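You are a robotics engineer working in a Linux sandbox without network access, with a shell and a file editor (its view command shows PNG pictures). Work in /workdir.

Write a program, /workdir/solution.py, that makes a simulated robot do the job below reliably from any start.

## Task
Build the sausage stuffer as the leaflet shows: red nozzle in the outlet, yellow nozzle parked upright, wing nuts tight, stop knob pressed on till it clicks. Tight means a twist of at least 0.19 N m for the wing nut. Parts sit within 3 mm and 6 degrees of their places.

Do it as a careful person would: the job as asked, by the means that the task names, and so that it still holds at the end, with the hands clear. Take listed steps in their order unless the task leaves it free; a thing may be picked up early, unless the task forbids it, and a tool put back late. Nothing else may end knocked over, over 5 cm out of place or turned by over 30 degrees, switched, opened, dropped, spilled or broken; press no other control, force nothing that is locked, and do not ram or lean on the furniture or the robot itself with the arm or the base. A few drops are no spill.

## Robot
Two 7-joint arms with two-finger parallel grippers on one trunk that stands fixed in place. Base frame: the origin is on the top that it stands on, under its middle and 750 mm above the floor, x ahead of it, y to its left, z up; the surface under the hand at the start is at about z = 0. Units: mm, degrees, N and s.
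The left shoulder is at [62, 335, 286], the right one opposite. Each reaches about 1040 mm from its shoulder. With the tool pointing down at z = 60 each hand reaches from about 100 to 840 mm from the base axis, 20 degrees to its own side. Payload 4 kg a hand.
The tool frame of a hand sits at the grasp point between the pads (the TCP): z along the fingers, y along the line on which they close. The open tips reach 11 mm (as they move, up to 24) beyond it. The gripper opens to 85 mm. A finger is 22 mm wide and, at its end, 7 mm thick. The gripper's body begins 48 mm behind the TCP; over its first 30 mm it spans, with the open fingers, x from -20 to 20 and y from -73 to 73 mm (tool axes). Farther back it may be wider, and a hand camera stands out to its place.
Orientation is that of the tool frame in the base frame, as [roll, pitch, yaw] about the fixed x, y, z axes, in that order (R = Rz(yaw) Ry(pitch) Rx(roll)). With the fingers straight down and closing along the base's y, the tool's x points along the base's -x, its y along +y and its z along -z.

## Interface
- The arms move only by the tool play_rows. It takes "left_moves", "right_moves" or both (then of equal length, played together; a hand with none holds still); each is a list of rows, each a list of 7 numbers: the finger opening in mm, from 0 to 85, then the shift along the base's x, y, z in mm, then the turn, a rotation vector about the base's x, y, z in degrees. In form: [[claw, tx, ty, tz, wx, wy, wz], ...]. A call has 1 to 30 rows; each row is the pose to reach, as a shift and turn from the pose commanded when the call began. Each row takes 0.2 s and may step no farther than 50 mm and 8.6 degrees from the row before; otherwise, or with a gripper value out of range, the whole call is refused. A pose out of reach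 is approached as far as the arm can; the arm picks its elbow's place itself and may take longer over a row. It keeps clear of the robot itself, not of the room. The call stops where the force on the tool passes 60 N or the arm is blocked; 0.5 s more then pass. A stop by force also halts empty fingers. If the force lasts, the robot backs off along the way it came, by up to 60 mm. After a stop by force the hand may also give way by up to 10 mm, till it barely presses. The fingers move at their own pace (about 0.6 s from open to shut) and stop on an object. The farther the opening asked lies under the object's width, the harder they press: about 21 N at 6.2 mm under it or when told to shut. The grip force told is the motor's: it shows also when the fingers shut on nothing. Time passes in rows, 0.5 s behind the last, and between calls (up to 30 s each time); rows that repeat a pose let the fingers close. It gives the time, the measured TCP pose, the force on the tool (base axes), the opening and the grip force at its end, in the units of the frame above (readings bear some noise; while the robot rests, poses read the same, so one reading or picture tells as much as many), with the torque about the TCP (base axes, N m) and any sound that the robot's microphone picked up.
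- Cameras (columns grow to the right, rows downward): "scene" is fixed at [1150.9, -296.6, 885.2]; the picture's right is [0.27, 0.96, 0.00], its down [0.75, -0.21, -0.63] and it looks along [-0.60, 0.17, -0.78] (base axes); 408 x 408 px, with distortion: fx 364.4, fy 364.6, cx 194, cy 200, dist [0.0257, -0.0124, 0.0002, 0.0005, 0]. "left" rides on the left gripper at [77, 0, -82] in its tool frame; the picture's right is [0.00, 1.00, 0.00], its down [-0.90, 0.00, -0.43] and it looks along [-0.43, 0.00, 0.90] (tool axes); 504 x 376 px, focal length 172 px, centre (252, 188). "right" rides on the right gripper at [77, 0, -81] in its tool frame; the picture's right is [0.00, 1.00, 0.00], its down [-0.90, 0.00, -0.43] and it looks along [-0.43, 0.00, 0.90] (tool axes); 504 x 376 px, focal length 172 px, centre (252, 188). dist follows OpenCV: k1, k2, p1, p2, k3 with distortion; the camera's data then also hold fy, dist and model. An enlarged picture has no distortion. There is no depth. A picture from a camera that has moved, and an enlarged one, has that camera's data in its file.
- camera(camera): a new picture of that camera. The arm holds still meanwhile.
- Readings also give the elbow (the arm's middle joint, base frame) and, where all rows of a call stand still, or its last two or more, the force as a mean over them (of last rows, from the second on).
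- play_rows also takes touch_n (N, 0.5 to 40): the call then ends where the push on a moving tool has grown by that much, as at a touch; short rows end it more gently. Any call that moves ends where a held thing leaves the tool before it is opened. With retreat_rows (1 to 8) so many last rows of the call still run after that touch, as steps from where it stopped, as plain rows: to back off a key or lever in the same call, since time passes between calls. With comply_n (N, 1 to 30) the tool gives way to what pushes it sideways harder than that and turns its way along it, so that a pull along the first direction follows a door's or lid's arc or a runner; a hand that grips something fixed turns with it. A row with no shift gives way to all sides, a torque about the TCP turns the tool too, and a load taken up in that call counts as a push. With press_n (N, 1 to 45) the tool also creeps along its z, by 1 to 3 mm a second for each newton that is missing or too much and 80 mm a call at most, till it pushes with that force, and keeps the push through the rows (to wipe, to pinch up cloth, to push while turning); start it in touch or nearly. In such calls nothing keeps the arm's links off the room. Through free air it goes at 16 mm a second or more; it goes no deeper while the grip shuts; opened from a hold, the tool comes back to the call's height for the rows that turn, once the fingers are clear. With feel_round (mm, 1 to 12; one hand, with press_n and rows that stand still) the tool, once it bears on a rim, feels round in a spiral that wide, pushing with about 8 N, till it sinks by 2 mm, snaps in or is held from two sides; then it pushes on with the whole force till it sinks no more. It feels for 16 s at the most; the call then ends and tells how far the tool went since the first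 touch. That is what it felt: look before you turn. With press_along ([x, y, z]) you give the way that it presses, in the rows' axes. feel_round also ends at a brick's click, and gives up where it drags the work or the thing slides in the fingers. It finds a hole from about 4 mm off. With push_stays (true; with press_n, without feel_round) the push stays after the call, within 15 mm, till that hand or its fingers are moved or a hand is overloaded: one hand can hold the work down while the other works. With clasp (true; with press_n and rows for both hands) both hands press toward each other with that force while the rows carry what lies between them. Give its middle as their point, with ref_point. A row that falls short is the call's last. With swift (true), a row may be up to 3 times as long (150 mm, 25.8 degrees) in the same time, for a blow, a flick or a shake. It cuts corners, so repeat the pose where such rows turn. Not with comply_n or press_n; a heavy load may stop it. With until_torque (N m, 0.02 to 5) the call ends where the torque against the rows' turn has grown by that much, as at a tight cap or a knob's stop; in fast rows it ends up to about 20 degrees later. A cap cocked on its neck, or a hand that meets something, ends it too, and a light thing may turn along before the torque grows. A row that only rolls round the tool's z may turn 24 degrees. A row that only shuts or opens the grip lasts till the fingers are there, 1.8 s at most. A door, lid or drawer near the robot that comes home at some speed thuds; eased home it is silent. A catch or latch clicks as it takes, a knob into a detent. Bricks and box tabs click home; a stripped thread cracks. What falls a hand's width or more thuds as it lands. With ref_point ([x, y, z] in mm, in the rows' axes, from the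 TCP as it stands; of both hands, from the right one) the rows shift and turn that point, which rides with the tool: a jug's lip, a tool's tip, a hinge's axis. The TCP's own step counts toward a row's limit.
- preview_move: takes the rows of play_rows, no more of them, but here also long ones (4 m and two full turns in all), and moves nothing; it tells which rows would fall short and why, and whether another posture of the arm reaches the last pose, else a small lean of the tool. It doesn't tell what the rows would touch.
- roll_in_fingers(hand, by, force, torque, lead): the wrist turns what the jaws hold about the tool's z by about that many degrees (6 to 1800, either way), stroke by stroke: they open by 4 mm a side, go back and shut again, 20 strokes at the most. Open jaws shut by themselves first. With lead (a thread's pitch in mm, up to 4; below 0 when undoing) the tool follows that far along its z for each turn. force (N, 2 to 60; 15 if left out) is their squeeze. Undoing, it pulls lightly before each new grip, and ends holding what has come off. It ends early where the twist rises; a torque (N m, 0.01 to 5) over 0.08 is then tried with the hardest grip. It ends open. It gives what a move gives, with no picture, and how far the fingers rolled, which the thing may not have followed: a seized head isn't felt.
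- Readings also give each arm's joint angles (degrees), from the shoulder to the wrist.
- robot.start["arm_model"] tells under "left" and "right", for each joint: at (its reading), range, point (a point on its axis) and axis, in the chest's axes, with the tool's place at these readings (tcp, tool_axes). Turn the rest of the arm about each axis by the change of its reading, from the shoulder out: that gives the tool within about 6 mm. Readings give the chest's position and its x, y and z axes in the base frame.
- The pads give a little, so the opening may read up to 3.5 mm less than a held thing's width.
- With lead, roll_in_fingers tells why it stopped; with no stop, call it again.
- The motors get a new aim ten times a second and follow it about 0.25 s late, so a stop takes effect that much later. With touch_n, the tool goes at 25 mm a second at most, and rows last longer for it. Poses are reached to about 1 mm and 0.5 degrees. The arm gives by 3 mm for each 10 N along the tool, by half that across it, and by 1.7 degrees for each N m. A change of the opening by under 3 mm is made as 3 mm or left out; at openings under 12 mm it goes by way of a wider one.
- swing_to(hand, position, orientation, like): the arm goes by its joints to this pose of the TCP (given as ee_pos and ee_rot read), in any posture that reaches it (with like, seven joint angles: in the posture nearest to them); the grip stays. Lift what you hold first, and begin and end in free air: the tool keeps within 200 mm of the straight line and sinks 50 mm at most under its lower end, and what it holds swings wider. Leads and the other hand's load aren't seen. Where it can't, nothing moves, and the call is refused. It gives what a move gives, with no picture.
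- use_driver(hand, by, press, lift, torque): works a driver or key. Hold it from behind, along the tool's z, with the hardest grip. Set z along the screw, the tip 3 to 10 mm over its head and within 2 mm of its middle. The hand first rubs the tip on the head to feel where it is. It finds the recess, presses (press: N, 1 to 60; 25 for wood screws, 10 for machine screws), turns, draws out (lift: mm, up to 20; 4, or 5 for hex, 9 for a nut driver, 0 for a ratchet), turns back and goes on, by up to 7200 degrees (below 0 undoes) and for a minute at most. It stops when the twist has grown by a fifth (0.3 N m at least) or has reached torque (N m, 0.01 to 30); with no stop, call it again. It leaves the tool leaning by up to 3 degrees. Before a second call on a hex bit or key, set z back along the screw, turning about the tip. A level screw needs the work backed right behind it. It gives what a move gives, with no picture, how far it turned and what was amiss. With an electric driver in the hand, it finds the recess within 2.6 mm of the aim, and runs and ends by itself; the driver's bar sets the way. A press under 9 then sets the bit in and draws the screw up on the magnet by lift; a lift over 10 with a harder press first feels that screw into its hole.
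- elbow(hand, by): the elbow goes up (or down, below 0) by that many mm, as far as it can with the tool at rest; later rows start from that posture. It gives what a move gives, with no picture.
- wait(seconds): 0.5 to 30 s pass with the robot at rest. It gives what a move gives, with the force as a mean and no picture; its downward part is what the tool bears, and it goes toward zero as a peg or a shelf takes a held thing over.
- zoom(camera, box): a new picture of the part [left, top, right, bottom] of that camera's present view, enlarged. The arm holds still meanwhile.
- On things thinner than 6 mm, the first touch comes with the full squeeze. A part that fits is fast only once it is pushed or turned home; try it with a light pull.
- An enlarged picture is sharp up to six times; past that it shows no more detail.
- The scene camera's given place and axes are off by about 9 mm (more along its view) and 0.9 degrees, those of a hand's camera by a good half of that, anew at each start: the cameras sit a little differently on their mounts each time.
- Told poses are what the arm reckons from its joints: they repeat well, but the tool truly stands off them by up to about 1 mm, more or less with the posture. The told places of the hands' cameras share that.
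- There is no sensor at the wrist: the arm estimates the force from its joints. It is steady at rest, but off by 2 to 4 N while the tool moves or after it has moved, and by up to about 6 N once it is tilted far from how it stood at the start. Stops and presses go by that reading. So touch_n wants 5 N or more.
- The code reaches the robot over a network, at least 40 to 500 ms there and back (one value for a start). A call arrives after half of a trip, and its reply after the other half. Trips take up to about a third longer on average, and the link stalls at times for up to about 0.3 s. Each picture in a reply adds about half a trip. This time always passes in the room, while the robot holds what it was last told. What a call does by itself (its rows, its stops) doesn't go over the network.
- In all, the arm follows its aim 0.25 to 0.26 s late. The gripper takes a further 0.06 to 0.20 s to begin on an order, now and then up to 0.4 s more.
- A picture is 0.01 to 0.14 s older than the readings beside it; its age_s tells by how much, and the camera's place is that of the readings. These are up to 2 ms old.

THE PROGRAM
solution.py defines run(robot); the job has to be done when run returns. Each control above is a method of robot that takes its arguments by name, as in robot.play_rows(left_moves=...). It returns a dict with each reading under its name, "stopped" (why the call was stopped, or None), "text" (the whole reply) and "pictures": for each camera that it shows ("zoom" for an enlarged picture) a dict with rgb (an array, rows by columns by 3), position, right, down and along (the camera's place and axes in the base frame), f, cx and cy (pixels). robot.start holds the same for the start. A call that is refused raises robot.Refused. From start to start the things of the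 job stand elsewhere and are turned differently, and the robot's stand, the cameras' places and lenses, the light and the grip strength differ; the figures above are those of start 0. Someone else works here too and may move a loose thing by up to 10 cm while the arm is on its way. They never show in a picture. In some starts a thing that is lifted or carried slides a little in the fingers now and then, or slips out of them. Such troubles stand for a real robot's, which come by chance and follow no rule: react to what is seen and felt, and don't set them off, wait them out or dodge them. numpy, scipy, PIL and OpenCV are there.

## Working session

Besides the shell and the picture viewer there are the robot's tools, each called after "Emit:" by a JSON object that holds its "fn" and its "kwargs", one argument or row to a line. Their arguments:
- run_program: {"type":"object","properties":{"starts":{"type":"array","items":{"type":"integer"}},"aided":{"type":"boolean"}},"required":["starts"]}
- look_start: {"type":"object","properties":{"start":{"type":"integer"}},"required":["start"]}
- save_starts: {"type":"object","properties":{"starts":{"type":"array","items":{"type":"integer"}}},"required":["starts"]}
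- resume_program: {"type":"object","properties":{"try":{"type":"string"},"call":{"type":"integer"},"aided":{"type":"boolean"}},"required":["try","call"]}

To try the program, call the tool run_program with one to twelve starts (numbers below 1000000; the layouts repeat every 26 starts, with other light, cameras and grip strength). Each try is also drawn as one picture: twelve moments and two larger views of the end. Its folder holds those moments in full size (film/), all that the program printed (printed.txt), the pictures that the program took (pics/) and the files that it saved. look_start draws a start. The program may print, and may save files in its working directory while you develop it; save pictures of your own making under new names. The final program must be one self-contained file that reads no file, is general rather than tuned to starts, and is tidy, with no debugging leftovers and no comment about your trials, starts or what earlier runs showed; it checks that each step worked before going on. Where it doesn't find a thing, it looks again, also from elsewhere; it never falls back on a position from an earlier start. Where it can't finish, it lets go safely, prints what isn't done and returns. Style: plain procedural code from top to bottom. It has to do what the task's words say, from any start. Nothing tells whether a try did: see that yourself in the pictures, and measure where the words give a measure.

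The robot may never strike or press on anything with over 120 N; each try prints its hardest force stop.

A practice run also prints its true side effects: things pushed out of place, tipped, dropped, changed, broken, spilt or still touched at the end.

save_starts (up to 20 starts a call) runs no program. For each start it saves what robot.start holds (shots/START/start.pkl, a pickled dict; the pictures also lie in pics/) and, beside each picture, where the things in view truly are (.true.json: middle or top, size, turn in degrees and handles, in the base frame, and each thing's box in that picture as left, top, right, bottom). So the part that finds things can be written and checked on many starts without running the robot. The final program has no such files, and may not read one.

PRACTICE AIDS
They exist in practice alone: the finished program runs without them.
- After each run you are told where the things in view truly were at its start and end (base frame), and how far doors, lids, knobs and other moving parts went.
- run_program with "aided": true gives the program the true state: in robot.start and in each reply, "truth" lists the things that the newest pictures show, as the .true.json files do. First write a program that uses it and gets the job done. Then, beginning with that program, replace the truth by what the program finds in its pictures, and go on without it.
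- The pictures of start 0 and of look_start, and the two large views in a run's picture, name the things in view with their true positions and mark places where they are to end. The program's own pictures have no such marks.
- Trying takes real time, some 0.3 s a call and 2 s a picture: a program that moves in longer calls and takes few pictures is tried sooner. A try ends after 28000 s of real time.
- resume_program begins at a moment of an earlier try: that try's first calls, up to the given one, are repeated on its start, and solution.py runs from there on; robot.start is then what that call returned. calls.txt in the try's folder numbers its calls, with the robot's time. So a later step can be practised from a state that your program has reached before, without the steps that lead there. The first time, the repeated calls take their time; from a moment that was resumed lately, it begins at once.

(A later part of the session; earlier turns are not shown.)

```bash
cd /workdir && cat src/arm.py
```

```text
# ---------------------------------------------------------------- talking to the robot

STATE = {"opening": {"left": 85.0, "right": 85.0}, "aimed": {}, "mount": {}, "active": None, "heard": [],
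         "last seen": {}, "moves": 0, "slack": 0.0}
SHOULDERS = {"left": np.array([62.0, 332, 286]), "right": np.array([62.0, -332, 286])}
UPPER_ARM, FOREARM, HAND_LENGTH = 420.8, 314.3, 309.5
EMPTY = 1.0  # fingers that shut to less than this hold nothing
GRAZE = 0.8  # by so much the finger tips may bear on the board or the table
TRUNK = [tube(0, 50, 0, 30), tube(0, 22, 0, 900)] + [tube(0, 52, 0, 420, shift(*at[:2])) for at in SHOULDERS.values()]


class Trouble(Exception):
    """A step went wrong; the text says what was seen or felt."""


def ask(name, **arguments):
    try:
        reply = getattr(STATE["robot"], name)(**arguments)
    except STATE["robot"].Refused as refusal:
        raise Trouble(f"{name} was refused: {refusal}")
    if "left_ee_pos" in reply:
        STATE["reading"] = reply
    STATE["heard"] += [line for line in reply["text"].splitlines() if line.startswith("heard")]
    return reply


def tool(hand):
    T = shift(*STATE["reading"][hand + "_ee_pos"])
    T[:3, :3] = Rotation.from_euler("xyz", STATE["reading"][hand + "_ee_rot"], degrees=True).as_matrix()
    return T


def tools():
    return {hand: tool(hand) for hand in HANDS}


def width(hand):
    return STATE["reading"][hand + "_width"]


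def force(hand):
    return np.array(STATE["reading"][hand + "_wrist_force"])


def load(hand):
    return next((thing for thing in WORLD.values() if thing["hand"] == hand), None)


def as_picture(camera, shot):
    told = shift(*shot["position"])
    u, _, v = np.linalg.svd(np.column_stack([shot["right"], shot["down"], shot["along"]]))
    told[:3, :3] = u @ v
    return dict(camera=camera, rgb=np.asarray(shot["rgb"]), told=told, pose=told @ CAMERAS[camera]["pose"], f=shot["f"],
                centre=np.array([shot["cx"], shot["cy"]]) - 0.5, tools=tools(),
                widths={hand: width(hand) for hand in HANDS}, blurred={}, edges={}, colours={})


def look(hand, point, radius):
    """An enlarged picture, by a hand's camera, of what lies within radius of a base point."""
    mount, f, centre, size = STATE["mount"][hand]
    local = apply(inv(tool(hand) @ mount @ CAMERAS[hand]["pose"]), point)
    depth = max(local[2], 30)
    half = np.clip(radius * f / depth * np.hypot(1, norm(local[:2]) / depth), size[1] / 12, size[1] / 2) * size / size[1]
    middle = np.clip(local[:2] / depth * f + centre, half, size - half)
    frame = [int(round(value)) for value in np.r_[middle - half, middle + half]]
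    return as_picture(hand, ask("zoom", camera=hand, box=frame)["pictures"]["zoom"])


def aimed(hand):
    """The pose that the hand is told to hold, from which rows are counted."""
    return STATE["aimed"].setdefault(hand, tool(hand))


def play(hand, poses, opening=None, **options):
    """Plays tool poses as rows, with one finger opening or one for each. Tells whether all of them were played."""
    openings = np.broadcast_to(STATE["opening"][hand] if opening is None else np.clip(opening, 0, 85), len(poses))
    for first in range(0, len(poses), 30):
        chunk, now = poses[first:first + 30], aimed(hand)
        rows = [[float(value) for value in (claw, *(T - now)[:3, 3], *rotvec(T @ inv(now)))]
                for claw, T in zip(openings[first:], chunk)]
        reply = ask("play_rows", **{hand + "_moves": rows}, **options)
        whole = not reply["stopped"] and "out of reach" not in reply["text"]
        STATE["opening"][hand] = rows[-1][0]
        STATE["aimed"][hand] = chunk[-1] if whole and "press_n" not in options else tool(hand)
        if load(hand) and (width(hand) < EMPTY or "left the" in (reply["stopped"] or "")):
            raise Trouble("it slipped out of the fingers")
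        if not whole:
            return False
    return True


def trust_reading(hand):
    """In free air the hand is where it is told to be, but for a scatter that is averaged out."""
    far = norm((tool(hand) - aimed(hand))[:3, 3]) > 1.4
    STATE["aimed"][hand] = straight(aimed(hand), tool(hand))(0.8 if far else 0.3)


def set_fingers(hand, opening):
    play(hand, [aimed(hand)] * 2, opening)


def rolled(T, angle, step=22):
    """Rows that turn a tool pose about its own z."""
    count = int(np.ceil(abs(angle) / step))
    return [T @ turn(z=angle * k / count) for k in range(1, count + 1)]


# ---------------------------------------------------------------- where an arm can go

def pointing_down(camera_side):
    """Tool axes with the fingers straight down and the camera toward the heading camera_side."""
    return turn(z=camera_side) @ turn(x=180)


def arm_joints(hand, T):
    """Elbow and wrist for a tool pose, with the elbow up, and the arm's stretch."""
    wrist = T[:3, 3] - HAND_LENGTH * T[:3, 2]
    way = wrist - SHOULDERS[hand]
    stretch = norm(way)
    along = np.clip((UPPER_ARM ** 2 + stretch ** 2 - FOREARM ** 2) / (2 * stretch), 0, UPPER_ARM)
    up = unit(Z - way * way[2] / stretch ** 2)
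    return SHOULDERS[hand] + way / stretch * along + up * np.sqrt(UPPER_ARM ** 2 - along ** 2), wrist, stretch


def strains(hand, T):
    """How near a tool pose takes the arm to each of its limits: 0 is easy, over 1 is out of reach."""
    elbow, wrist, stretch = arm_joints(hand, T)
    bend = angle_between(wrist - elbow, T[:3, 2])
    hinge = np.cross(wrist - elbow, T[:3, 2])
    roll = abs(heading([-T[:3, 1] @ hinge, T[:3, 0] @ hinge]))
    sideways = abs(heading(wrist - SHOULDERS[hand]))
    return np.maximum([(stretch - 660) / 66, (360 - stretch) / 90, (260 - norm((wrist - SHOULDERS[hand])[:2])) / 90,
                       (bend - 90) / 22, (30 - bend) / 20, max((roll - 110) / 50, roll / 400), (sideways - 90) / 25], 0)


def strain(hand, T):
    return strains(hand, T).max()


def clearances(hand, poses, opening, skip=(), carried=None):
    """How far the hand, its forearm and what it carries stay from each thing, at these tool poses."""
    points = hand_points(round(opening))
    if carried:
        points = np.vstack([points, np.insert(apply(carried["pose"], skin(carried["kind"], 6)[0]), 3, 0, axis=1)])
    cloud = [np.column_stack([apply(T, points[:, :3]), points[:, 3]]) for T in poses]
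    cloud += [np.insert(np.linspace(*arm_joints(hand, T)[:2], 8), 3, 65, axis=1) for T in poses]
    cloud = np.concatenate(cloud)
    places, room = cloud[:, :3], cloud[:, 3]
    reach = room + 25
    found = [(places[:, 2] - room).min() + GRAZE, 25.0]
    low = places[:, 2] - reach < 280
    near = (norm(places[:, :2] - [40, 0]) < 450) & (places[:, 0] - reach < 115)
    if near.any():
        found[1] = (distance(TRUNK, places[near]) - room[near]).min()
    places, room, reach = places[low], room[low], reach[low]
    for thing in WORLD.values():
        if not thing["hand"] and not any(thing is other for other in skip):
            ends = corners(thing["shape"], thing["pose"])
            near = places[:, 2] - reach < ends[:, 2].max()
            near[near] = (np.abs(places[near, :2] - (ends.max(0) + ends.min(0))[:2] / 2) - reach[near, None]
                          < np.ptp(ends, axis=0)[:2] / 2).all(1)
            if near.any():
                gaps = distance(thing["shape"], apply(inv(thing["pose"]), places[near])) - room[near]
                found.append(gaps.min() + GRAZE * (thing["kind"] == "board"))
    return np.minimum(found, 25)


# ---------------------------------------------------------------- paths

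def straight(A, B):
    """The straight way from one pose to another, as a function of the share gone."""
    spin = rotvec(B @ inv(A))
    return lambda s: shift(*(B - A)[:3, 3] * s) @ about(A[:3, 3], turn(*spin * s)) @ A


def swung(hand, A, B):
    """A way from one pose to another that keeps off the shoulder and doesn't wind the wrist past its stop."""
    def split(T):
        lean = tip_onto(-Z, T[:3, 2])
        side = heading(arm_joints(hand, T)[1] - SHOULDERS[hand])
        return np.r_[T[:3, 3], rotvec(lean), side + wrap(heading((inv(lean) @ T)[:3, 0]) - side)]

    def join(s):
        state = a + (b - a) * s
        outward = (state[:3] - SHOULDERS[hand]) * [1, 1, 0]
        place = state[:3] + unit(outward) * max(least - norm(outward), 0)
        return shift(*place) @ turn(*state[3:6]) @ pointing_down(state[6])

    a, b = split(A), split(B)
    least = min(300, *(norm((T[:3, 3] - SHOULDERS[hand])[:2]) for T in (A, B)))
    return join


def extent(way):
    """Length in mm and turn in degrees of a way."""
    poses = [way(s) for s in np.linspace(0, 1, 7)]
    steps = [(norm((B - A)[:3, 3]), norm(rotvec(B @ inv(A)))) for A, B in zip(poses, poses[1:])]
    return np.max(steps, axis=0) * 6


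def spaced(way, step, spin=7.5):
    count = max(1, int(np.ceil((extent(way) / [step, spin]).max())))
    return [way(k / count) for k in range(1, count + 1)]


def eased(way, step=44):
    """Rows along a way that start and end gently."""
    need = (extent(way) / [step, 7.4]).max()
    if need < 0.005:
        return []
    for count in range(1, 200):
        speeds = np.minimum(np.minimum(np.arange(1, count + 1), np.arange(count, 0, -1)) / 3, 1)
        if speeds.sum() >= need:
            return [way(s) for s in np.cumsum(speeds) / speeds.sum()]


def raised(hand, T, height):
    """The pose over T at least at that height, moved toward or off the shoulder till the arm reaches it."""
    T = shift(z=max(height - T[2, 3], 0)) @ T
    inward = unit((SHOULDERS[hand] - arm_joints(hand, T)[1]) * [1, 1, 0])
    pulls = (shift(*inward * k * way) @ T for k in range(0, 300, 10) for way in (1, -1))
    return next((pose for pose in pulls if strain(hand, pose) < 0.9), T)


def route(hand, goal):
    """The lowest clear way to a tool pose, if any: up, across and down, with a step aside at either end if need be."""
    start, carried = aimed(hand), load(hand)
    opening = width(hand) if carried else STATE["opening"][hand]

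    def clear(poses):
        return clearances(hand, poses, opening, carried=carried).min()

    def open_above(T, need):
        """A pose near T from which the way up is clear."""
        steps = [np.zeros(3)] + [-T[:3, 2] * back for back in (60, 130, 220)]
        steps += [apply(turn(z=side), [reach, 0, 10]) for reach in (25, 55, 90) for side in range(0, 360, 45)]
        best = (-1e9, T)
        for pose in (shift(*step) @ T for step in steps):
            if best[0] < need and strain(hand, pose) <= max(1, strain(hand, T)):
                poses = spaced(straight(T, pose), 12) + spaced(straight(pose, raised(hand, pose, 290)), 18)
                best = max(best, (clear(poses), pose), key=lambda option: option[0])
        return best[1]

    need_up, need_down = (min(clear([T]) - 1.5, 6) for T in (start, goal))
    best = (-1e9, None)
    for aside in (False, True):
        first, last = (open_above(start, need_up), open_above(goal, need_down)) if aside else (start, goal)
        for height in np.arange(min(first[2, 3], last[2, 3]), 520, 25):
            A, B = (raised(hand, T, height) if height > T[2, 3] else T for T in (first, last))
            ways = straight(start, first), straight(first, A), swung(hand, A, B), straight(B, last), straight(last, goal)
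            leave, up, across, down, enter = (spaced(way, 18, 10) for way in ways)
            excess = max(strain(hand, T) for T in up + across + down) - max(1.05, strain(hand, start))
            if excess > 0.3:
                continue
            need = 20 if norm((B - A)[:3, 3]) > 40 or extent(ways[2])[1] > 20 else min(need_up, need_down)
            spare = clear(across[::4]) - need
            if spare > -19:
                ends = 3 * min(clear(leave + up) - need_up, clear(down + enter) - need_down)
                spare = min(clear(across) - need, ends, -40 * excess)
            if spare >= 0:
                return ways
            if spare > best[0]:
                best = spare, ways
    return best[1] if best[0] > -14 else None


def follow(hand, ways):
    """Takes a hand along some ways through free air."""
    if not ways:
        raise Trouble(f"the {hand} hand has no clear way")
    legs = [eased(way, 34 if load(hand) else 44) for way in ways]
    whole = sum(legs, [])
    for rows in [whole] if len(whole) < 30 else legs:
        if rows and not play(hand, rows + rows[-1:]):
            break
    if STATE["reading"]["stopped"]:
        raise Trouble(f"the {hand} hand was stopped on its way: {STATE['reading']['stopped']}")
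    trust_reading(hand)


def parked(hand):
    side = 1 if hand == "left" else -1
    return shift(380, 610 * side, 400) @ pointing_down(30 * side)


def awkward(hand):
    """Whether an arm has drifted far from its plain posture."""
    joints = STATE["reading"][hand + "_joint angles"]
    return abs(joints[0]) > 130 or joints[1] < -15 or abs(joints[2]) > 100 or abs(joints[6]) > 172


def swing_home(hand):
    """Lifts a hand and swings the arm into its plain posture, elbow up, at its parking place."""
    glide(hand, raised(hand, aimed(hand), 400), 40)
    T = parked(hand)
    ask("swing_to", hand=hand, position=T[:3, 3].tolist(), like=[0, 15, 0, 80, 0, 85, 0],
        orientation=Rotation.from_matrix(T[:3, :3]).as_euler("xyz", degrees=True).tolist())
    STATE["aimed"][hand] = tool(hand)


def unwind(hand):
    """Gets an arm out of a cramped posture. If it can't rise, its wrist is first turned back and its elbow raised."""
    for stuck in (False, True):
        if stuck and tool(hand)[2, 3] < 340:
            wound = STATE["reading"][hand + "_joint angles"][6] * (1 if hand == "left" else -1)
            play(hand, rolled(aimed(hand), -wound / 3, 7))
            ask("elbow", hand=hand, by=200)
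        if tool(hand)[2, 3] < 340:
            follow(hand, route(hand, raised(hand, aimed(hand), 400)))
    swing_home(hand)


def park(hand):
    STATE["active"] = hand
    travel(hand, parked(hand))
    STATE["active"] = None


def travel(hand, goal):
    """Takes a hand through free air to a pose; the other hand is parked first."""
    if STATE["active"] not in (None, hand):
        park(STATE["active"])
    STATE["active"] = hand
    for attempt in range(4):
        if attempt == 2 or (attempt == 0 and awkward(hand)):
            unwind(hand)
        follow(hand, route(hand, goal) or route(hand, parked(hand)))
        if norm((tool(hand) - goal)[:3, 3]) < 4 and norm(rotvec(tool(hand) @ inv(goal))) < 2:
            return
    raise Trouble(f"the {hand} hand fell short of its aim")


def glide(hand, goal, step=25):
    """A short straight move through free air."""
    if play(hand, eased(straight(aimed(hand), goal), step) + [goal]):
        trust_reading(hand)


def creep(hand, goal, step, push):
    """A slow straight move that ends early where the push on the tool grows by push newtons. Tells whether it arrived."""
    for _ in range(4):
        before = tool(hand)
        if play(hand, spaced(straight(aimed(hand), goal), step, 3), touch_n=push):
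            return True
        if norm((tool(hand) - before)[:3, 3]) < 0.6:
            break
    return False
```

```bash
cd /workdir && cat src/grip.py src/scene.py
```

```text
# ---------------------------------------------------------------- choosing grips

SPINS = [turn(z=angle) for angle in range(0, 360, 15)]
HALF_TURNS = [np.eye(4), turn(z=180)]
LEANS = (0, 15, 30, 45, 60)
BOTH_WAYS = (0, 15, -15, 30, -30, 45, -45)


def grips(point, approach, closing, span, bite, tilts=(0,), spare=14, cost=0.0):
    """Grips that pinch span mm at a point of a part, the tips going bite mm past it, tilted about the closing line.

    Those that have the camera below the part, once it is stood up, cost more."""
    frame = shift(*point)
    frame[:3, :3] = np.column_stack([np.cross(closing, approach), closing, approach])
    poses = [(tilt, frame @ turn(y=tilt) @ shift(z=bite - tip_reach(span)) @ flip) for tilt in tilts for flip in HALF_TURNS]
    return [dict(pose=T, span=span, opening=min(span + spare, 85), cost=cost + abs(tilt) / 25 + 2 * (abs(tilt) > 65 and T[2, 0] < 0))
            for tilt, T in poses]


GRIPS = {  # those with which a part can go to its place
    "gasket": grips((0, 40, 3), -Z, Y, 7, 2.4, (0,), 17),
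    "barrel": grips((0, 0, 105), -Z, Y, 80, 10, LEANS),
    "piston": grips((0, 0, 170), -Z, Y, 11.8, 13, LEANS, 22),
    "head": grips((0, 0, 40), -Z, Y, 42, 12, BOTH_WAYS),
    "washer": grips((0, 0, 2), -Z, Y, 23, 4.5) + grips((0, 0, 2), -Z, Y, 23, 2.7, cost=3),
    "nut": grips((0, 0, 6), -Z, X, 18, 4.5, (0,), 14) + grips((0, 0, 6), -Z, X, 18, 4.5, (0,), 7, 1),
    "knob": grips((0, 0, 12), -Z, Y, 26, 4, (0, 15, 30)),
    "crank": [grip for roll in (0, 12, -12, 180, 168, 192) for grip in grips(
        (0, 0, 10), apply(turn(z=roll), Y), apply(turn(z=roll), X), 26, 5.5, (0, 15, -15, 30, -30), 12, (roll % 180 > 0) / 3)]
    + grips((0, 0, 12), X, Y, 26, 5.5, (0, 15, -15), 12),
    "red nozzle": grips((0, 0, 62), -X, Y, 21.6, 7, BOTH_WAYS),
    "fork": grips((0, 0, 60), -Z, Y, 26, 9, BOTH_WAYS) + grips((0, 0, 48), -Z, Y, 26, -4.7, (45, -45), cost=4)
    + grips((0, 0, 50), -Z, Y, 26, -1.4, (60, -60), cost=4),
    "yellow nozzle": grips((0, 0, 102), -Z, Y, 13, 12, LEANS, 20),
}
SPARE_GRIPS = {  # further ones, to fetch a part nearer or to stand it up
    "gasket": grips((0, 40, 3), -Z, Y, 7, -1, (15, -15, 30, -30), 18),
    "barrel": grips((0, 0, 70), -Z, Y, 80, 8, (45, 60, 90)) + grips((0, 39, 110), -Z, Y, 2.4, 12, BOTH_WAYS, 22, 1),
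    "piston": grips((0, 0, 80), -Z, Y, 11.8, 9, (45, 60, 75, 100), 22),
    "head": [],
    "washer": grips((0, 0, 2), -Z, Y, 23, 0, (15, 30)),
    "nut": grips((0, 0, 7), -Z, X, 18, 3, BOTH_WAYS[1:] + (60, -60, 90, -90, 120, -120, 145, -145, 180))
    + [grip for y in (14, -14) for grip in grips((0, y, 17), -Z, X, 4, 3, (0, 20, -20, 40, -40, 60, -60), 12, 1)],
    "knob": grips((0, 0, 12), -Z, Y, 26, 4, (45, 60, 75, 90, 120, 145)),
    "crank": [grip for side in (Y, -Y) for grip in grips((50, 0, 26), side, Z, 5.5, 5, BOTH_WAYS, 16, 1)],
    "red nozzle": [],
    "fork": grips((0, 0, 28), -Z, Y, 48, 2.6, (90, -90), 12),
    "yellow nozzle": grips((0, 0, 72), -Z, Y, 13, 5, (45, 60, 75, 97), 20),
}


def all_grips(thing):
    """Every grip on a thing. A nut that lies on its side is also taken across its wings, or else along its bore."""
    found = GRIPS[thing["kind"]] + SPARE_GRIPS[thing["kind"]]
    up = placed(thing, tools())[2, :3]
    if thing["kind"] == "nut" and abs(up[0]) > 0.8:
        level = unit(np.cross(Z, up))
        for tilt, height, bite, cost in ((90, 7, 8.8, 0), (75, 8, 7.3, 2), (60, 10, 5.7, 5), (45, 12, 4.0, 8), (120, 19, 5.7, 4)):
            found = found + grips((0, 0, height), -Z, level, np.abs(level) @ [4, 38, 0], bite, (tilt, -tilt), 12, cost)
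        found = found + grips((0, 0, 10), np.cross(Z, level), Z, 20, 7, (0, 20, -20), 12, 12)
    return found


def rolled_up(nut):
    """The pose of a nut that lay on its side, once fingers that shut across its wings have rolled it onto the lower one."""
    T = nut["pose"]
    up, axis = T[2, :2], T[:3, 2]
    tipped = shift(*-6 * axis) @ about(T[:3, 3], turn(*33 * np.cross(axis, Z))) @ T
    return tipped @ turn(z=heading(up) - heading(np.sign(up) * [0.36, 0.93]))


def symmetries(kind):
    return SPINS if kind in ROUND else HALF_TURNS if kind in ("nut", "fork") else [np.eye(4)]


def middle(thing):
    return apply(placed(thing, tools()), np.mean(bounds(thing), axis=0))


def spun_like(T, side):
    """The pose T, spun about its own z till its x comes as near as it can to the direction side."""
    return T @ turn(z=heading(side @ T[:3, :2]))


def facing_up(thing):
    """A thing's pose; a round one is spun so that the side from which it is gripped is on top."""
    return spun_like(thing["pose"], Z) if thing["kind"] in ROUND else thing["pose"]


def pose_cost(hand, poses, opening, skip=(), slack=0.0):
    """How unwelcome a set of tool poses is: for strain, lean and things nearby. None where they can't be taken."""
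    lean = angle_between(poses[0][:3, 2], -Z)
    if lean > 66:
        return None
    worst = np.max([strains(hand, T) for T in poses], axis=0)
    if worst.max() > 1:
        return None
    room = clearances(hand, poses, opening, skip)
    if room.min() < -slack:
        return None
    return 2 * worst @ worst + (lean / 35) ** 2 + 2 * np.exp(-room / 5).sum()


def best_of(options):
    return min((option for option in options if option[0] is not None), key=lambda option: option[0], default=None)


def best_pick(hand, thing, grip):
    """The cost of taking a thing with a grip, and the thing's pose (spun by its symmetry) that it is best taken at."""
    poses = [facing_up(thing) @ spin for spin in symmetries(thing["kind"])]
    return best_of((pose_cost(hand, [T @ grip["pose"] @ shift(z=back) for back in (0, -20, -45)], grip["opening"],
                              slack=STATE["slack"]), T) for T in poses)


def best_put(hand, thing, grip, goals, back, slack=0.0):
    """The cost of setting a thing down with a grip, coming from back, and the best of the (cost, pose) goals for that."""
    costs = [pose_cost(hand, [shift(*back * s) @ T @ grip["pose"] for s in (0, 0.5, 1)], grip["span"] + 8, [thing], slack)
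             for _, T in goals]
    return best_of((cost + extra, T) for cost, (extra, T) in zip(costs, goals) if cost is not None)


def choose(thing, allowed, goals, back):
    """The hand, grip and pick pose with which a thing is best taken to one of the goals; None if there is none."""
    best = None
    for grip, hand in product(sorted(allowed, key=lambda grip: grip["cost"]), HANDS):
        cost = grip["cost"] + (0.3 if STATE["active"] not in (None, hand) else 0)
        if best and cost > best["cost"] - 0.5:
            continue
        pick = best_pick(hand, thing, grip)
        put = pick and best_put(hand, thing, grip, goals, back)
        if put and (not best or cost + pick[0] + put[0] < best["cost"]):
            best = dict(cost=cost + pick[0] + put[0], hand=hand, grip=grip, pick=pick[1])
    return best


def free_spots(thing):
    """Some (cost, place) where a thing can be set down on the board: within easy reach, and off the stuffer's own ways."""
    radius = min(size(thing), 60)
    places = board_plane(-radius, 25).reshape(-1, 3)
    room = np.min([distance(other["shape"], apply(inv(other["pose"]), places + height * Z)) for height in (8, 70)
                   for other in WORLD.values() if other is not thing and other["kind"] != "board"], axis=0) - radius
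    reach = np.max([abs(norm((places - SHOULDERS[hand])[:, :2]) - 480) for hand in HANDS], axis=0)
    u, v, _ = apply(inv(WORLD["bed"]["pose"]), places).T
    lane = ramp(np.hypot(u - np.clip(u, -60, 200), v), 150, 90)
    cost = np.where(room > 12, reach / 60 + 6 * np.exp(-room / 25) + 6 * lane, np.inf)
    spots = []
    while len(spots) < 7 and np.isfinite(cost.min()):
        spots.append((cost.min() / 3, places[np.argmin(cost)]))
        cost[norm(places - spots[-1][1]) < 80] = np.inf
    return spots


def rest_goals(thing, ways, lift=0):
    """The (cost, pose) goals that have a thing just over a free spot, turned in one of the ways and then to any side."""
    return [(cost + 3 * k, resting(thing["kind"], spin @ R, spot, floor_under(spot) + 3 + lift))
            for cost, spot in free_spots(thing) for k, R in enumerate(ways) for spin in SPINS[::2]]


def leaning_goals(thing):
    """Sets of goals, the best first, that have a held thing as near its usual way up as the hand can lean."""
    held, usual = shift(*-thing["pose"][:3, 3]) @ thing["pose"], RESTS[thing["kind"]][0][2, :3]
    ways = [(pointing_down(0) @ turn(y=lean) @ held, lift) for lean in BOTH_WAYS + (60, -60) for lift in (0, 5, 10, 24)]
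    ways.sort(key=lambda way: angle_between(way[0][2, :3], usual) + 2.5 * way[1])
    return (rest_goals(thing, [R], lift) for R, lift in ways)


# ---------------------------------------------------------------- getting to know the scene

PARTS = ("head", "barrel", "piston", "crank", "red nozzle", "yellow nozzle", "gasket", "fork",
         "washer 1", "washer 2", "knob", "nut 1", "nut 2")


def kind_of(name):
    return name.rstrip(" 12")


def wake(robot):
    STATE["robot"], STATE["reading"] = robot, robot.start
    for hand in HANDS:
        CAMERAS[hand] = dict(shape=[], pose=np.eye(4))
        pic = as_picture(hand, robot.start["pictures"][hand])
        STATE["mount"][hand] = inv(tool(hand)) @ pic["told"], pic["f"], pic["centre"], np.array(pic["rgb"].shape[1::-1])
    for hand in HANDS:
        swing_home(hand)


def over(hand, point, height, side):
    """A tool pose whose camera, on the side given as a heading, looks down on a point from about that height."""
    return raised(hand, shift(*point) @ pointing_down(side) @ shift(0.1 * height - 77, 0, 82 - height), 0)


def nearer_hand(point):
    return min(HANDS, key=lambda hand: norm((point - SHOULDERS[hand])[:2]) - 100 * (hand == STATE["active"]))


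def view_pads(hand):
    pics = [look(hand, apply(tool(hand), [0, side * (width(hand) / 2 + 4), -6]), 30) for side in (-1, 1)]
    return pics, calibrate_on_pads(hand, pics)


def find_bed(hand):
    plane = lattice((120, -650), (950, 650), 6) + BOARD_THICK * Z
    for point in ((450, 0, 0), (450, 280, 0), (400, -180, 0), (620, 100, 0)):
        travel(hand, over(hand, point, 500, -20))
        bed, sure = find("bed", [look(hand, point, 320)], plane)
        if sure > LIKELY:
            WORLD["bed"] = dict(bed, seat=np.eye(4))
            return
    raise Trouble("the stuffer's bed was not found")


def calibrate(hand, pad_pics, pads):
    """Sets a hand's camera right by its own pads and by the bed seen from two sides."""
    bed, pics = WORLD["bed"], []
    centre = apply(bed["pose"], [15, 0, 60])
    for side in (-35, 35):
        travel(hand, raised(hand, shift(*bed["pose"][:3, 3]) @ pointing_down(heading(centre - SHOULDERS[hand]) + side), 345))
        pics.append(look(hand, centre, 120))
    narrow_down(bed, pics, 16, (X, Y), None, Z, 8)
    fit([([bed], [5, 5, 2, 0.05, 0.05, 2]), ([CAMERAS[hand]], [1, 1, 1, 0.5, 0.5, 0.5]), ([pads], [0.05] * 6)],
        pad_pics + pics, (3, 2, 1, 0.5, 0.25, 0.15))
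    bed["pose"] = shift(*bed["pose"][:3, 3]) @ turn(z=heading(bed["pose"][:3, 0]))
    note(hand, 'cam', p6(CAMERAS[hand]['pose']), 'bed', p6(bed['pose']), match(bed, pics), match(pads, pad_pics))  # dev
    if match(bed, pics) < LIKELY:
        raise Trouble(f"the {hand} camera does not show the bed where it was found")


def survey(hand, stops, twist=0):
    """Close and wide pictures from above of the board and its surroundings, taken at stops along its length."""
    frame, close, wide = WORLD.get("board", WORLD["bed"])["pose"], [], []
    side = min((wrap(heading(way * frame[:3, 1])) for way in (-1, 1)), key=abs)
    for along in stops:
        travel(hand, over(hand, apply(frame, [along, -45, 0]), 470, side + twist))
        close += [look(hand, apply(frame, [along, across, 0]), 155) for across in (-150, 60)]
        wide.append(look(hand, frame[:3, 3], 2000))
    return close, wide


def find_parts(pics):
    """Finds the parts in pictures of the whole board. A weak find of a small part counts only after all the clear ones."""
    for first_round, name in product((True, False), PARTS):
        small = kind_of(name) in SMALL
        if name not in WORLD and (first_round or small):
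            thing, sure = find(kind_of(name), pics, board_plane())
            note('found', name, sure, inbed(thing['pose']))  # dev
            if sure > (0.8 if small and first_round else LIKELY):
                WORLD[name] = dict(thing, doubtful=sure < 0.65 or (small and (sure < 0.8 or thing["pose"][2, 2] < 0.99)))


def explore():
    """Sets both cameras right and finds the bed, the board, the leaflet and the parts."""
    close, wide, stops = [], [], {-360, -180, 0, 180, 360}
    for hand in HANDS:
        travel(hand, over(hand, (450, 0, 0), 500, -20 if hand == "left" else 20))
        pads = view_pads(hand)
        if "bed" not in WORLD:
            find_bed(hand)
        calibrate(hand, *pads)
        mine = [along for along in stops if nearer_hand(apply(WORLD["bed"]["pose"], [along, 0, 0])) == hand or hand == "right"]
        stops -= set(mine)
        more = survey(hand, sorted(mine, key=abs))
        close, wide = close + more[0], wide + more[1]
    board, sure = find_board(wide)
    if sure < LIKELY:
        raise Trouble("the board was not found")
    WORLD["board"], WORLD["holders"] = board, new_thing("holders", board["pose"])
    leaflet, sure = find("leaflet", wide, board_plane(400, 10))
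    note('leaflet', sure, inbed(leaflet['pose']))  # dev
    if sure > LIKELY:
        WORLD["leaflet"] = leaflet
    find_parts(close)
    for pic in close: shot(pic, [WORLD[n] for n in PARTS if n in WORLD], 'survey')  # dev


def search_views(last):
    """Sets of pictures, taken one after the other: round a part's last place, then all over the board from ever other sides."""
    if last is not None:
        point, hand, pics = last * [1, 1, 0], nearer_hand(last), []
        for twist in (-30, 30):
            travel(hand, over(hand, point, 440, heading(point - SHOULDERS[hand]) + twist))
            pics.append(look(hand, point, 170))
        yield pics
    for twist, stops in ((0, (-360, -180, 0, 180, 360)), (55, (-430, -270, -90, 90, 270, 430)), (-55, (-400, -200, 0, 200, 400))):
        shares = {hand: [along for along in stops if nearer_hand(apply(WORLD["board"]["pose"], [along, 0, 0])) == hand]
                  for hand in HANDS}
        yield [pic for hand in HANDS for pic in survey(hand, shares[hand], twist)[0]]


def search(name):
    """Finds a part whose place is not known. Each likely place is looked at from near by."""
    not_at = []
    for pics in search_views(STATE["last seen"].pop(name, None)):
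        for _ in range(3):
            thing, sure = find(kind_of(name), pics, board_plane(), not_at)
            note('found', name, sure, inbed(thing['pose'])); [shot(pic, [thing], 'search') for pic in pics[:2]]  # dev
            if sure < 0.4:
                break
            WORLD[name] = thing
            if look_closer(name):
                return
            not_at.append(STATE["last seen"].pop(name))
    raise Trouble("it is nowhere to be seen")


def forget(name):
    STATE["last seen"][name] = middle(WORLD.pop(name))


# ---------------------------------------------------------------- close looks

def best_view(point, earlier):
    """The hand and tool pose for a near view of a point, from off the stuffer and from elsewhere than earlier pictures."""
    outward = (point - WORLD["bed"]["pose"][:3, 3]) * [1, 1, 0]
    outward = outward / max(40, norm(outward) / 2.4)
    options = []
    for hand, side, height in product(HANDS, range(0, 360, 30), (115, 260)):
        T = raised(hand, shift(*point) @ pointing_down(side) @ shift(80, 0, -height), 0)
        cost = pose_cost(hand, [T], 85)
        if cost is not None:
            alike = sum(np.exp(-angle_between(T[:3, 0], (pic["pose"][:3, 3] - point) * [1, 1, 0]) / 40) for pic in earlier)
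            far = norm(apply(inv(T), point) - [-80, 0, 115])
            options.append((cost + 5 * alike + far / 20 - T[:3, 0] @ outward + 0.7 * (hand != STATE["active"]), hand, T))
    if not options:
        raise Trouble("no camera gets a view of it")
    _, hand, T = best_of(options)
    STATE["opening"][hand] = 85
    return hand, T


def look_closer(name):
    """Looks for a part from near by and from two sides, where it is thought to be. Tells whether it is there."""
    spot, pics = middle(WORLD[name]), []
    for _ in range(2):
        hand, T = best_view(spot, pics)
        travel(hand, T)
        pics.append(look(hand, spot, size(WORLD[name]) + 35))
    thing = WORLD.pop(name)
    sure = 0 if thing["kind"] in SMALL else settle(thing, pics, 10)
    if sure < 0.7:
        thing, sure = find(thing["kind"], pics, board_plane(), near=spot)
    note('closer', name, sure, inbed(thing['pose'])); [shot(pic, [thing], 'closer') for pic in pics]  # dev
    if sure > LIKELY:
        WORLD[name] = dict(thing, doubtful=False)
    else:
        STATE["last seen"][name] = spot
    return name in WORLD


def best_fit(thing, pics, options):
    """Keeps that of some (bonus, pose) options which the pictures bear out best. Gives its match."""
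    scored = []
    for bonus, thing["pose"] in options:
        scored.append((match(thing, pics) + bonus, bonus, thing["pose"]))
    score, bonus, thing["pose"] = max(scored, key=lambda option: option[0])
    return score - bonus


def at_rest(thing, eye):
    """The poses, seen alike from the eye, in which a thing lies on the floor or its holder."""
    kind, T = thing["kind"], thing["pose"]
    centre, up, usual = middle(thing), T[2, :3], RESTS[kind][0][2, :3]
    if kind in ROUND:
        usual = apply(turn(z=heading(up) - heading(usual)), usual)
    if angle_between(up, usual) < 6 and kind != "fork":
        T = about(centre, tip_onto(T[:3, :3] @ usual, Z)) @ T
    ray = (eye - centre) / (eye - centre)[2]
    rises = [floor - lowest(kind, T) for floor in floors_for(kind, centre)]
    return [shift(*ray * rise) @ T for rise in rises if abs(rise) < 14]


def settle(thing, pics, reach):
    """Fits a thing that lies about to close pictures of it. Gives the match."""
    options = []
    for bonus, thing["pose"] in [(0.0, thing["pose"])] + [(0.05, T) for T in at_rest(thing, aim(pics[0]))]:
        narrow_down(thing, pics, reach, (X, Y), middle(thing), Z, reach)
        fit([([thing], [1.5, 1.5, 0.5, 0.6, 0.6, 3])], pics, (0.6, 0.35, 0.2))
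        options += [(bonus, T) for T in look_alikes(thing)]
    if best_fit(thing, pics, options) < 1:
        fit([([thing], [3, 3, 3, 8, 8, 8])], pics, (1.5, 1, 0.7, 0.5, 0.3, 0.2))
        options.append((-0.08, thing["pose"]))
    return best_fit(thing, pics, options)


def settle_held(thing, pics):
    """Fits the pose of a thing in the fingers, where it may have slid or swung. Gives the match."""
    start, sigma = thing["pose"], [0.6, 0.4, 0.6, 0.8, 1.5, 0.8]
    fit([([thing], sigma)], pics, (0.8, 0.5, 0.3, 0.2))
    options = [(0.0, thing["pose"])]
    covered = thing["kind"] == "nut" and width(thing["hand"]) < 8  # held by a wing, it hardly shows past the pads
    for good, reach, swing, bonus in ((1.05, 4, 5, -0.06), (0.8, 14, 35, -0.15)):
        if best_fit(thing, pics, options) < good and not covered:
            thing["pose"] = start
            narrow_down(thing, pics, reach, (X, Z), 12 * Z, Y, swing)
            fit([([thing], np.multiply(sigma, 3))], pics, (1, 0.6, 0.35, 0.2, 0.2))
            options.append((bonus, thing["pose"]))
    return best_fit(thing, pics, options)


def assembly():
    return [WORLD["bed"]] + [thing for thing in WORLD.values() if "seat" in thing and thing["kind"] != "bed"]


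def follow_bed():
    for thing in assembly():
        thing["pose"] = WORLD["bed"]["pose"] @ thing["seat"]


def fit_bed(pics):
    """Fits the bed, with all that is on it, to pictures. Keeps that, and tells so, if they show it clearly."""
    bed, start = WORLD["bed"], WORLD["bed"]["pose"]
    follow_bed()
    fit([(assembly(), [1.2, 1.2, 0.6, 0.01, 0.01, 0.6])], pics, (1.5, 0.8, 0.4, 0.25))
    note('bed', p6(inv(start) @ bed['pose']), match(bed, pics), in_view(bed, pics[0]))  # dev
    if match(bed, pics) > 0.6 and in_view(bed, pics[0]) > 150:
        return True
    shot(pics[0], assembly(), 'bed')  # dev
    bed["pose"] = start
    follow_bed()
    return False


def find_bed_again(hand):
    """Looks at the bed from above; where it has moved, it is searched for."""
    bed, start = WORLD["bed"], WORLD["bed"]["pose"]
    centre = apply(start, [15, 0, 90])
    for side, height, reach in ((0, 345, 10), (50, 380, 110), (-50, 400, 130)):
        T = shift(*start[:3, 3]) @ pointing_down(heading(centre - SHOULDERS[hand]) + side)
        travel(hand, raised(hand, T @ shift(x=-30), height))
        pics = [look(hand, centre, 130)]
        if fit_bed(pics):
            return
        pics.append(look(hand, centre, 260))
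        whole = new_thing("bed", start)
        others = {name: WORLD.pop(name) for name in list(WORLD) if "seat" in WORLD[name]}
        narrow_down(whole, pics, reach, (X, Y), None, Z, reach / 3 + 5)
        WORLD.update(others)
        bed["pose"] = whole["pose"]
        if fit_bed(pics):
            return
        bed["pose"] = start
        follow_bed()
    raise Trouble("the bed does not show where it stood")


def arrive(hand, goal):
    """Takes a hand to a pose at the stuffer, and makes sure where the stuffer stands."""
    goal = inv(WORLD["bed"]["pose"]) @ goal
    travel(hand, WORLD["bed"]["pose"] @ goal)
    if not fit_bed([look(hand, apply(WORLD["bed"]["pose"], [15, 0, 90]), 130)]):
        find_bed_again(hand)
        travel(hand, WORLD["bed"]["pose"] @ goal)
```

```bash
cd /workdir && sed -n 1,330p src/job.py
```

```text
# ---------------------------------------------------------------- the steps of the leaflet

def step(seat, way, stop, beyond, *stations):
    """How a part goes to its seat, all in the bed's frame.

    It comes from the direction way, and the hand brings it to stop mm from the seat, pushing beyond mm further.
    Each station on the way is (mm from the seat, the thing that it is lined up with, the point looked at, a radius)."""
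    return dict(seat=seat, way=way, stop=stop, beyond=beyond, stations=stations)


def rod_steps(kind, height, stop, beyond):
    return {f"{kind} {k}": step(shift(0, y, height), Z, stop, beyond, (ROD_TOP + 5 - height, "bed", (0, y, 204), 30))
            for k, y in ((1, ROD_Y), (2, -ROD_Y))}


STEPS = {
    "gasket": step(shift(z=49), Z, 14.5, 0, (22.5, "bed", (0, 0, 62), 55)),
    "barrel": step(shift(z=55), Z, 0, 2, (15, "bed", (0, 0, 100), 85)),
    "piston": step(shift(z=62.2), Z, 0, 2, (121, "barrel", (0, 0, 215), 75)),
    "head": step(shift(z=169.2), Z, 0, 2, (84, "piston", (0, 0, 240), 85), (31, "bed", (0, 0, 200), 90)),
    **rod_steps("washer", 185.2, 4.5, 0),
    **rod_steps("nut", 189.7, 7.5, 2),
    "knob": step(shift(z=235), Z, 1.3, 2, (17, "piston", (0, 0, 250), 35)),
    "crank": step(shift(-54, 0, 203.2) @ turn(y=-90) @ turn(z=180), -X, 0, 2, (38, "head", (-90, 0, 195), 60)),
    "red nozzle": step(shift(OUTLET_X - 25.2, 0, OUTLET_Z) @ ALONG_X, X, 0, 3, (32, "bed", (105, 0, 35), 55)),
    "fork": step(shift(92.8, 0, 14), Z, 0, 2, (42, "bed", (92, 0, 60), 50)),
    "yellow nozzle": step(shift(72.5, -60.2, 14.3), Z, 0, 2, (20, "bed", (72, -60, 50), 55)),
}
PUSHED_AT = {"knob": (0, 0, 28), "crank": (-4, 0, 30.2), "red nozzle": (0, 0, 115), "fork": (0, 0, 70), "yellow nozzle": (0, 0, 115)}
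NUTS = ("nut 1", "nut 2")
PITCH = 1.4


def seat_of(name):
    return WORLD["bed"]["pose"] @ STEPS[name]["seat"]


def way_of(name):
    return WORLD["bed"]["pose"][:3, :3] @ STEPS[name]["way"]


def depth_of(name):
    """How far a part is from its seat along its way."""
    return (placed(WORLD[name], tools()) - seat_of(name))[:3, 3] @ way_of(name)


def approach(name):
    """The (cost, pose) goals at which the hand may let go of a part, and the shift from them to its first station."""
    stop, first = STEPS[name]["stop"], STEPS[name]["stations"][0][0]
    spins = [(0, spin) for spin in (SPINS if name in NUTS else symmetries(kind_of(name)))]
    if name == "crank":
        spins = [(angle / 15, turn(z=side * angle)) for angle in range(0, 100, 10) for side in (-1, 1)]
    return [(cost, shift(*way_of(name) * stop) @ seat_of(name) @ spin) for cost, spin in spins], way_of(name) * (first - stop)


# ---------------------------------------------------------------- taking and setting down

def confirm(name, hand, reach):
    """Corrects the pose of a part that lies about by a close look at it. Gives the correction."""
    thing = WORLD[name]
    before = thing["pose"]
    pics = [look(hand, middle(thing), size(thing) + reach)]
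    sure = settle(thing, pics, reach)
    if thing["kind"] in ROUND:
        thing["pose"] = spun_like(thing["pose"], before[:3, 0])
    note('confirm', name, p6(inv(before) @ thing['pose']), sure, inbed(thing['pose'])); shot(pics[0], [thing], 'confirm')  # dev
    if sure < 0.55:
        thing["pose"] = before
        forget(name)
        raise Trouble("it is not where it was seen")
    return inv(before) @ thing["pose"]


def take(name, plan):
    """Picks a part up as planned. Tells whether it lay as the plan had it."""
    thing, hand, grip = WORLD[name], plan["hand"], plan["grip"]
    thing["pose"] = plan["pick"]
    STATE["opening"][hand] = grip["opening"]
    note('take', name, hand, 'cost', plan['cost'], 'span', grip['span'], 'lean', angle_between((thing['pose'] @ grip['pose'])[:3, 2], -Z))  # dev
    travel(hand, thing["pose"] @ grip["pose"] @ shift(z=-50))
    off = confirm(name, hand, 12)
    if norm(off[:3, 3]) > 3 or norm(rotvec(off)) > 5:
        return False
    glide(hand, thing["pose"] @ grip["pose"] @ shift(z=-33))
    if not creep(hand, thing["pose"] @ grip["pose"], 4, 10) and norm((tool(hand) - thing["pose"] @ grip["pose"])[:3, 3]) > 3.5:
        raise Trouble("the open fingers met something")
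    confirm(name, hand, 3)
    if norm((tool(hand) - thing["pose"] @ grip["pose"])[:3, 3]) > 0.6:
        glide(hand, thing["pose"] @ grip["pose"])
    off = inv(tool(hand)) @ thing["pose"] @ grip["pose"]
    set_fingers(hand, 0)
    note('width', width(hand), 'off', p6(off), 'F', force(hand))  # dev
    if thing["kind"] == "nut" and grip["span"] > 30 > width(hand):
        grip = dict(span=width(hand), pose=inv(rolled_up(thing)) @ thing["pose"] @ grip["pose"])
    if not max(grip["span"] - 3.5, EMPTY) < width(hand) < grip["span"] + 2.5:
        thing["doubtful"] = True
        raise Trouble(f"the fingers shut to {width(hand):.0f} mm on it, not to {plan['grip']['span']:.0f}")
    out = way_out(name)
    thing.update(hand=hand, pose=shift(off[0, 3], 0, off[2, 3]) @ inv(grip["pose"]), misfits=0)
    for key in ("seat", "done", "tamps"):
        thing.pop(key, None)
    glide(hand, shift(*out) @ aimed(hand), 10)
    return True


def check_grip(thing):
    """Looks how a part sits in the fingers. Gives that as a grip."""
    hand, before = thing["hand"], thing["pose"]
    pics = [look(hand, middle(thing), size(thing) + 12)]
    sure = settle_held(thing, pics)
    note('held', thing['kind'], (thing['pose'] - before)[:3, 3], rotvec(thing['pose'] @ inv(before)), sure); shot(pics[0], [thing], 'held')  # dev
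    if sure < 0.35:
        thing["pose"] = before
        raise Trouble("it does not show in the fingers as it was taken")
    return grip_on(thing)


def grip_on(thing):
    return dict(pose=inv(thing["pose"]), span=width(thing["hand"]))


def let_go(thing):
    """Opens the fingers and draws the hand back."""
    hand = thing["hand"]
    thing.update(hand=None, pose=placed(thing, tools()))
    STATE["aimed"][hand] = tool(hand)
    set_fingers(hand, width(hand) + 11)
    glide(hand, aimed(hand) @ shift(z=-45), 16)


def set_down(name, goals):
    """Sets a held part down on the board. If no goal can be reached, it is let go as upright as can be and tips to rest."""
    thing, hand, put = WORLD[name], WORLD[name]["hand"], None
    for _ in range(3):
        before = thing["pose"]
        pics = [look(hand, middle(thing), size(thing) + 12)]
        sure = settle_held(thing, pics)
        note('held', thing['kind'], (thing['pose'] - before)[:3, 3], rotvec(thing['pose'] @ inv(before)), sure); shot(pics[0], [thing], 'held')  # dev
        if put and norm((thing["pose"] - before)[:3, 3]) < 2.5 and norm(rotvec(thing["pose"] @ inv(before))) < 4:
            break
        exact = best_put(hand, thing, grip_on(thing), goals, 25 * Z, 2)
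        puts = (best_put(hand, thing, grip_on(thing), others, 25 * Z, 2) for others in leaning_goals(thing))
        put = exact or next(filter(None, puts), None)
        if not put:
            raise Trouble("there is no place to set it down")
        travel(hand, shift(z=25) @ put[1] @ inv(thing["pose"]))
    glide(hand, shift(z=8) @ put[1] @ inv(thing["pose"]))
    creep(hand, shift(z=-5) @ put[1] @ inv(thing["pose"]), 2, 8)
    note('set down', name, inbed(placed(thing, tools())), inbed(put[1]), 'tilt', angle_between(put[1][:3, 2], Z), 'lean', angle_between(tool(hand)[:3, 2], -Z))  # dev
    let_go(thing)
    thing["pose"] = shift(z=floor_under(middle(thing)) - lowest(thing["kind"], thing["pose"])) @ thing["pose"]
    thing["doubtful"] = not exact


def way_out(name):
    """The shift that frees a part from its holder or from the stuffer."""
    return way_of(name) * (STEPS[name]["stations"][0][0] + 10 - depth_of(name)) if "seat" in WORLD[name] else 30 * Z


def fetch(name):
    """Moves a part to a free spot and stands it up, or lays it so that this can be done next. Tells whether a grip was free."""
    thing = WORLD[name]
    goals = rest_goals(thing, RESTS[thing["kind"]][:1])
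    lying = [(cost + 6, T) for cost, T in rest_goals(thing, [shift(*-thing["pose"][:3, 3]) @ facing_up(thing)])]
    plan = choose(thing, all_grips(thing), goals + lying if thing["kind"] in SMALL else goals, 25 * Z)
    if not plan and thing["kind"] not in SMALL:
        handy = [(hand, grip) for hand in HANDS for grip in all_grips(thing) if best_put(hand, thing, grip, goals, 25 * Z)]
        goals = [(cost + 20 * (not any(best_pick(hand, dict(thing, pose=shift(z=-3.3) @ T), grip) for hand, grip in handy)), T)
                 for cost, T in lying]
        plan = choose(thing, all_grips(thing), goals, 25 * Z)
    if plan and take(name, plan):
        set_down(name, goals)
    return bool(plan)


def nearest_loose(name, points):
    """The gap from some points to the nearest other part that lies about, and that part."""
    return min(((distance(other["shape"], apply(inv(other["pose"]), points)).min(), key) for key, other in WORLD.items()
                if key in STEPS and key != name and "seat" not in other), default=(1e9, None))


def in_the_way(name):
    """The loose part, if any, that leaves this one or the hand that holds it no room at its place."""
    thing, (goals, back) = WORLD[name], approach(name)
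    ends = [apply(shift(*(back + 22 * way_of(name)) * share) @ seat_of(name), skin(thing["kind"], 6)[0]) for share in (0, 0.5, 1)]
    gap, nearest = nearest_loose(name, np.concatenate(ends))
    if gap < 8 or (gap < 90 and not any(best_put(hand, thing, grip, goals, back) for grip in GRIPS[thing["kind"]] for hand in HANDS)):
        return nearest
    return None


def pick_up(name):
    """Takes a part so that it can go to its place. Where it can't, room is made first, or the part is fetched."""
    first = in_the_way(name)
    plan = None if first else choose(WORLD[name], GRIPS[kind_of(name)], *approach(name))
    first = first or name
    if plan:
        take(name, plan)
    elif not fetch(first):
        gap, neighbour = nearest_loose(first, apply(WORLD[first]["pose"], skin(kind_of(first), 6)[0]))
        if gap > 45 or (neighbour == "fork" and STATE["slack"] < 3) or not fetch(neighbour):
            WORLD[first]["doubtful"] = True
            STATE["slack"] = min(STATE["slack"] + 1.5, 4.5)
            raise Trouble(f"no grip on the {kind_of(first)} is free")


# ---------------------------------------------------------------- putting a part in its place

def line_up(name, goal, station):
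    """Holds a part in line with its seat at a station, by pictures that show both. The goal is in the bed's frame."""
    thing, (clear, onto, focus, radius) = WORLD[name], station
    hand, target = thing["hand"], WORLD[onto]
    for looks in range(5):
        bed = WORLD["bed"]["pose"]
        offset = apply(bed, apply(target["seat"], apply(inv(STEPS[onto]["seat"]), focus)) - focus if onto in STEPS else [0, 0, 0]) - bed[:3, 3]
        T = shift(*offset + way_of(name) * (clear - STEPS[name]["stop"])) @ bed @ goal
        T = (spun_like(T, placed(thing, tools())[:3, 0]) if looks and thing["kind"] in ROUND + ("nut",) else T) @ inv(thing["pose"])
        miss = (placed(thing, tools()) - T @ thing["pose"])[:3, 3]
        note('  miss', miss, norm(rotvec(tool(hand) @ inv(T))))  # dev
        if looks and norm(np.cross(miss, way_of(name))) < 0.25 + 0.1 * looks and norm(rotvec(tool(hand) @ inv(T))) < 0.7:
            return
        glide(hand, T, 12)
        pics = [look(hand, apply(bed, focus), radius)]
        a, b = thing["pose"], target["pose"]  # dev
        sure = settle_held(thing, pics)
        fit([([target], [0.7, 0.7, 0.25, 0.01, 0.01, 0.25 if radius > 80 else 0.03])], pics, (1.0, 0.6, 0.35, 0.2))
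        target["seat"] = inv(WORLD["bed"]["pose"]) @ target["pose"]
        follow_bed()
        note('line', name, 'held', (thing['pose'] - a)[:3, 3], rotvec(thing['pose'] @ inv(a)), sure, onto, (target['pose'] - b)[:3, 3], match(target, pics))  # dev
        shot(pics[0], [thing, target], 'line')  # dev


def slide(name, depth, beyond):
    """Moves a held part along its way to a depth; where it bears on a rim before that, it feels for the opening."""
    hand, way = WORLD[name]["hand"], way_of(name)
    for feeling in (False, True):
        if feeling:
            play(hand, [aimed(hand)] * 2, press_n=8, feel_round=4, press_along=(-way).tolist())
        rest = depth_of(name) - depth
        creep(hand, shift(*-way * (rest + beyond)) @ aimed(hand), 2 if rest < 50 else 3.5, 10)
        note('slide', name, 'short', depth_of(name) - depth, 'F', force(hand), 'w', width(hand))  # dev
        if depth_of(name) - depth < 2.2:
            return
    raise Trouble(f"it stopped {depth_of(name) - depth:.0f} mm short of its place")


def put_on(name):
    """Brings a held part to its place, lets go, and looks whether it is there."""
    thing, stations = WORLD[name], STEPS[name]["stations"]
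    hand = thing["hand"]
    thing["misfits"] += 1
    for arrived in (False, True):
        grip = check_grip(thing) if arrived else grip_on(thing)
        goals, back = approach(name)
        goals = [(cost + arrived * norm(rotvec(T @ inv(placed(thing, tools())))) / 10, T) for cost, T in goals]
        put = best_put(hand, thing, grip, goals, back, 2)
        if not put:
            thing["misfits"] += 2
            raise Trouble("it can't go to its place as it sits in the fingers")
        goal = put[1]
        if name in NUTS:
            goal = spun_like(goal, (pointing_down(heading(goal[:3, 3] - SHOULDERS[hand]) + 90) @ thing["pose"])[:3, 0])
        ahead = shift(*back + 22 * way_of(name)) @ goal @ inv(thing["pose"])
        if not arrived or norm(rotvec(ahead @ inv(tool(hand)))) > 20:
            arrive(hand, ahead)
    goal = inv(WORLD["bed"]["pose"]) @ goal
    try:
        for station, following in zip(stations, stations[1:] + (None,)):
            line_up(name, goal, station)
            slide(name, *((following[0], 0) if following else (STEPS[name]["stop"], STEPS[name]["beyond"])))
    except Trouble:
        if width(hand) > EMPTY:
            glide(hand, shift(*way_of(name) * (stations[0][0] + 10 - depth_of(name))) @ tool(hand), 8)
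        raise
    if name in NUTS:
        play(hand, rolled(aimed(hand), 180), press_n=4)
        thing.update(hand=None, pose=placed(thing, tools()))
        wind_back(name, hand)
        return
    if name == "knob":
        thing["clicked"] = press_home(hand, -Z, 24, 24)
    let_go(thing)
    inspect(name, hand)


def press_home(hand, way, farthest, push):
    """Pushes along a way with up to push newtons. Tells whether a click was heard."""
    STATE["heard"].clear()
    creep(hand, shift(*way * farthest) @ aimed(hand), 1.5 if push > 15 else 0.8, push)
    return any("snap" in sound or "click" in sound for sound in STATE["heard"])


def tamp(name, push):
    """Pushes a part home along its way with shut fingers: from above with their tips, else with their narrow side."""
    thing, way = WORLD[name], way_of(name)
    upright = way[2] > 0.5
    thing["tamps"] = thing.get("tamps", 0) + 1

    def touching(side):
        point = apply(thing["pose"], PUSHED_AT[name]) + way * (4 if upright else 15)
        return shift(*point) @ pointing_down(side) @ shift(z=-tip_reach(0))

    sides = range(0, 360, 30) if upright else (heading(way), heading(-way))
    options = [(pose_cost(hand, [touching(side)], 0), hand, side) for hand in HANDS for side in sides]
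    best = best_of((cost + (hand != STATE["active"]), hand, side) for cost, hand, side in options if cost is not None)
    if not best:
        raise Trouble("no hand gets at it to push it home")
    _, hand, side = best
    STATE["opening"][hand] = 40
    arrive(hand, shift(z=30) @ touching(side))
    play(hand, [aimed(hand)] * 2, 0)
    glide(hand, touching(side), 10)
    clicked = press_home(hand, -way, push if name == "knob" else 4 + depth_of(name) + 1.5, push)
    note('tamp', name, 'F', force(hand), 'short', (tool(hand) - touching(side))[:3, 3] @ way + 4 + depth_of(name))  # dev
    glide(hand, touching(side), 10)
    glide(hand, shift(z=30) @ touching(side))
    set_fingers(hand, 60)
    inspect(name, hand)
    return clicked


# ---------------------------------------------------------------- looking whether a part is in its place

def misplacement(name):
    """How far, in mm and degrees, a part is from its seat."""
    thing = WORLD[name]
    seat = min((seat_of(name) @ spin for spin in symmetries(thing["kind"])), key=lambda T: norm(rotvec(inv(T) @ thing["pose"])))
    if thing["kind"] in ROUND + ("nut",):
```

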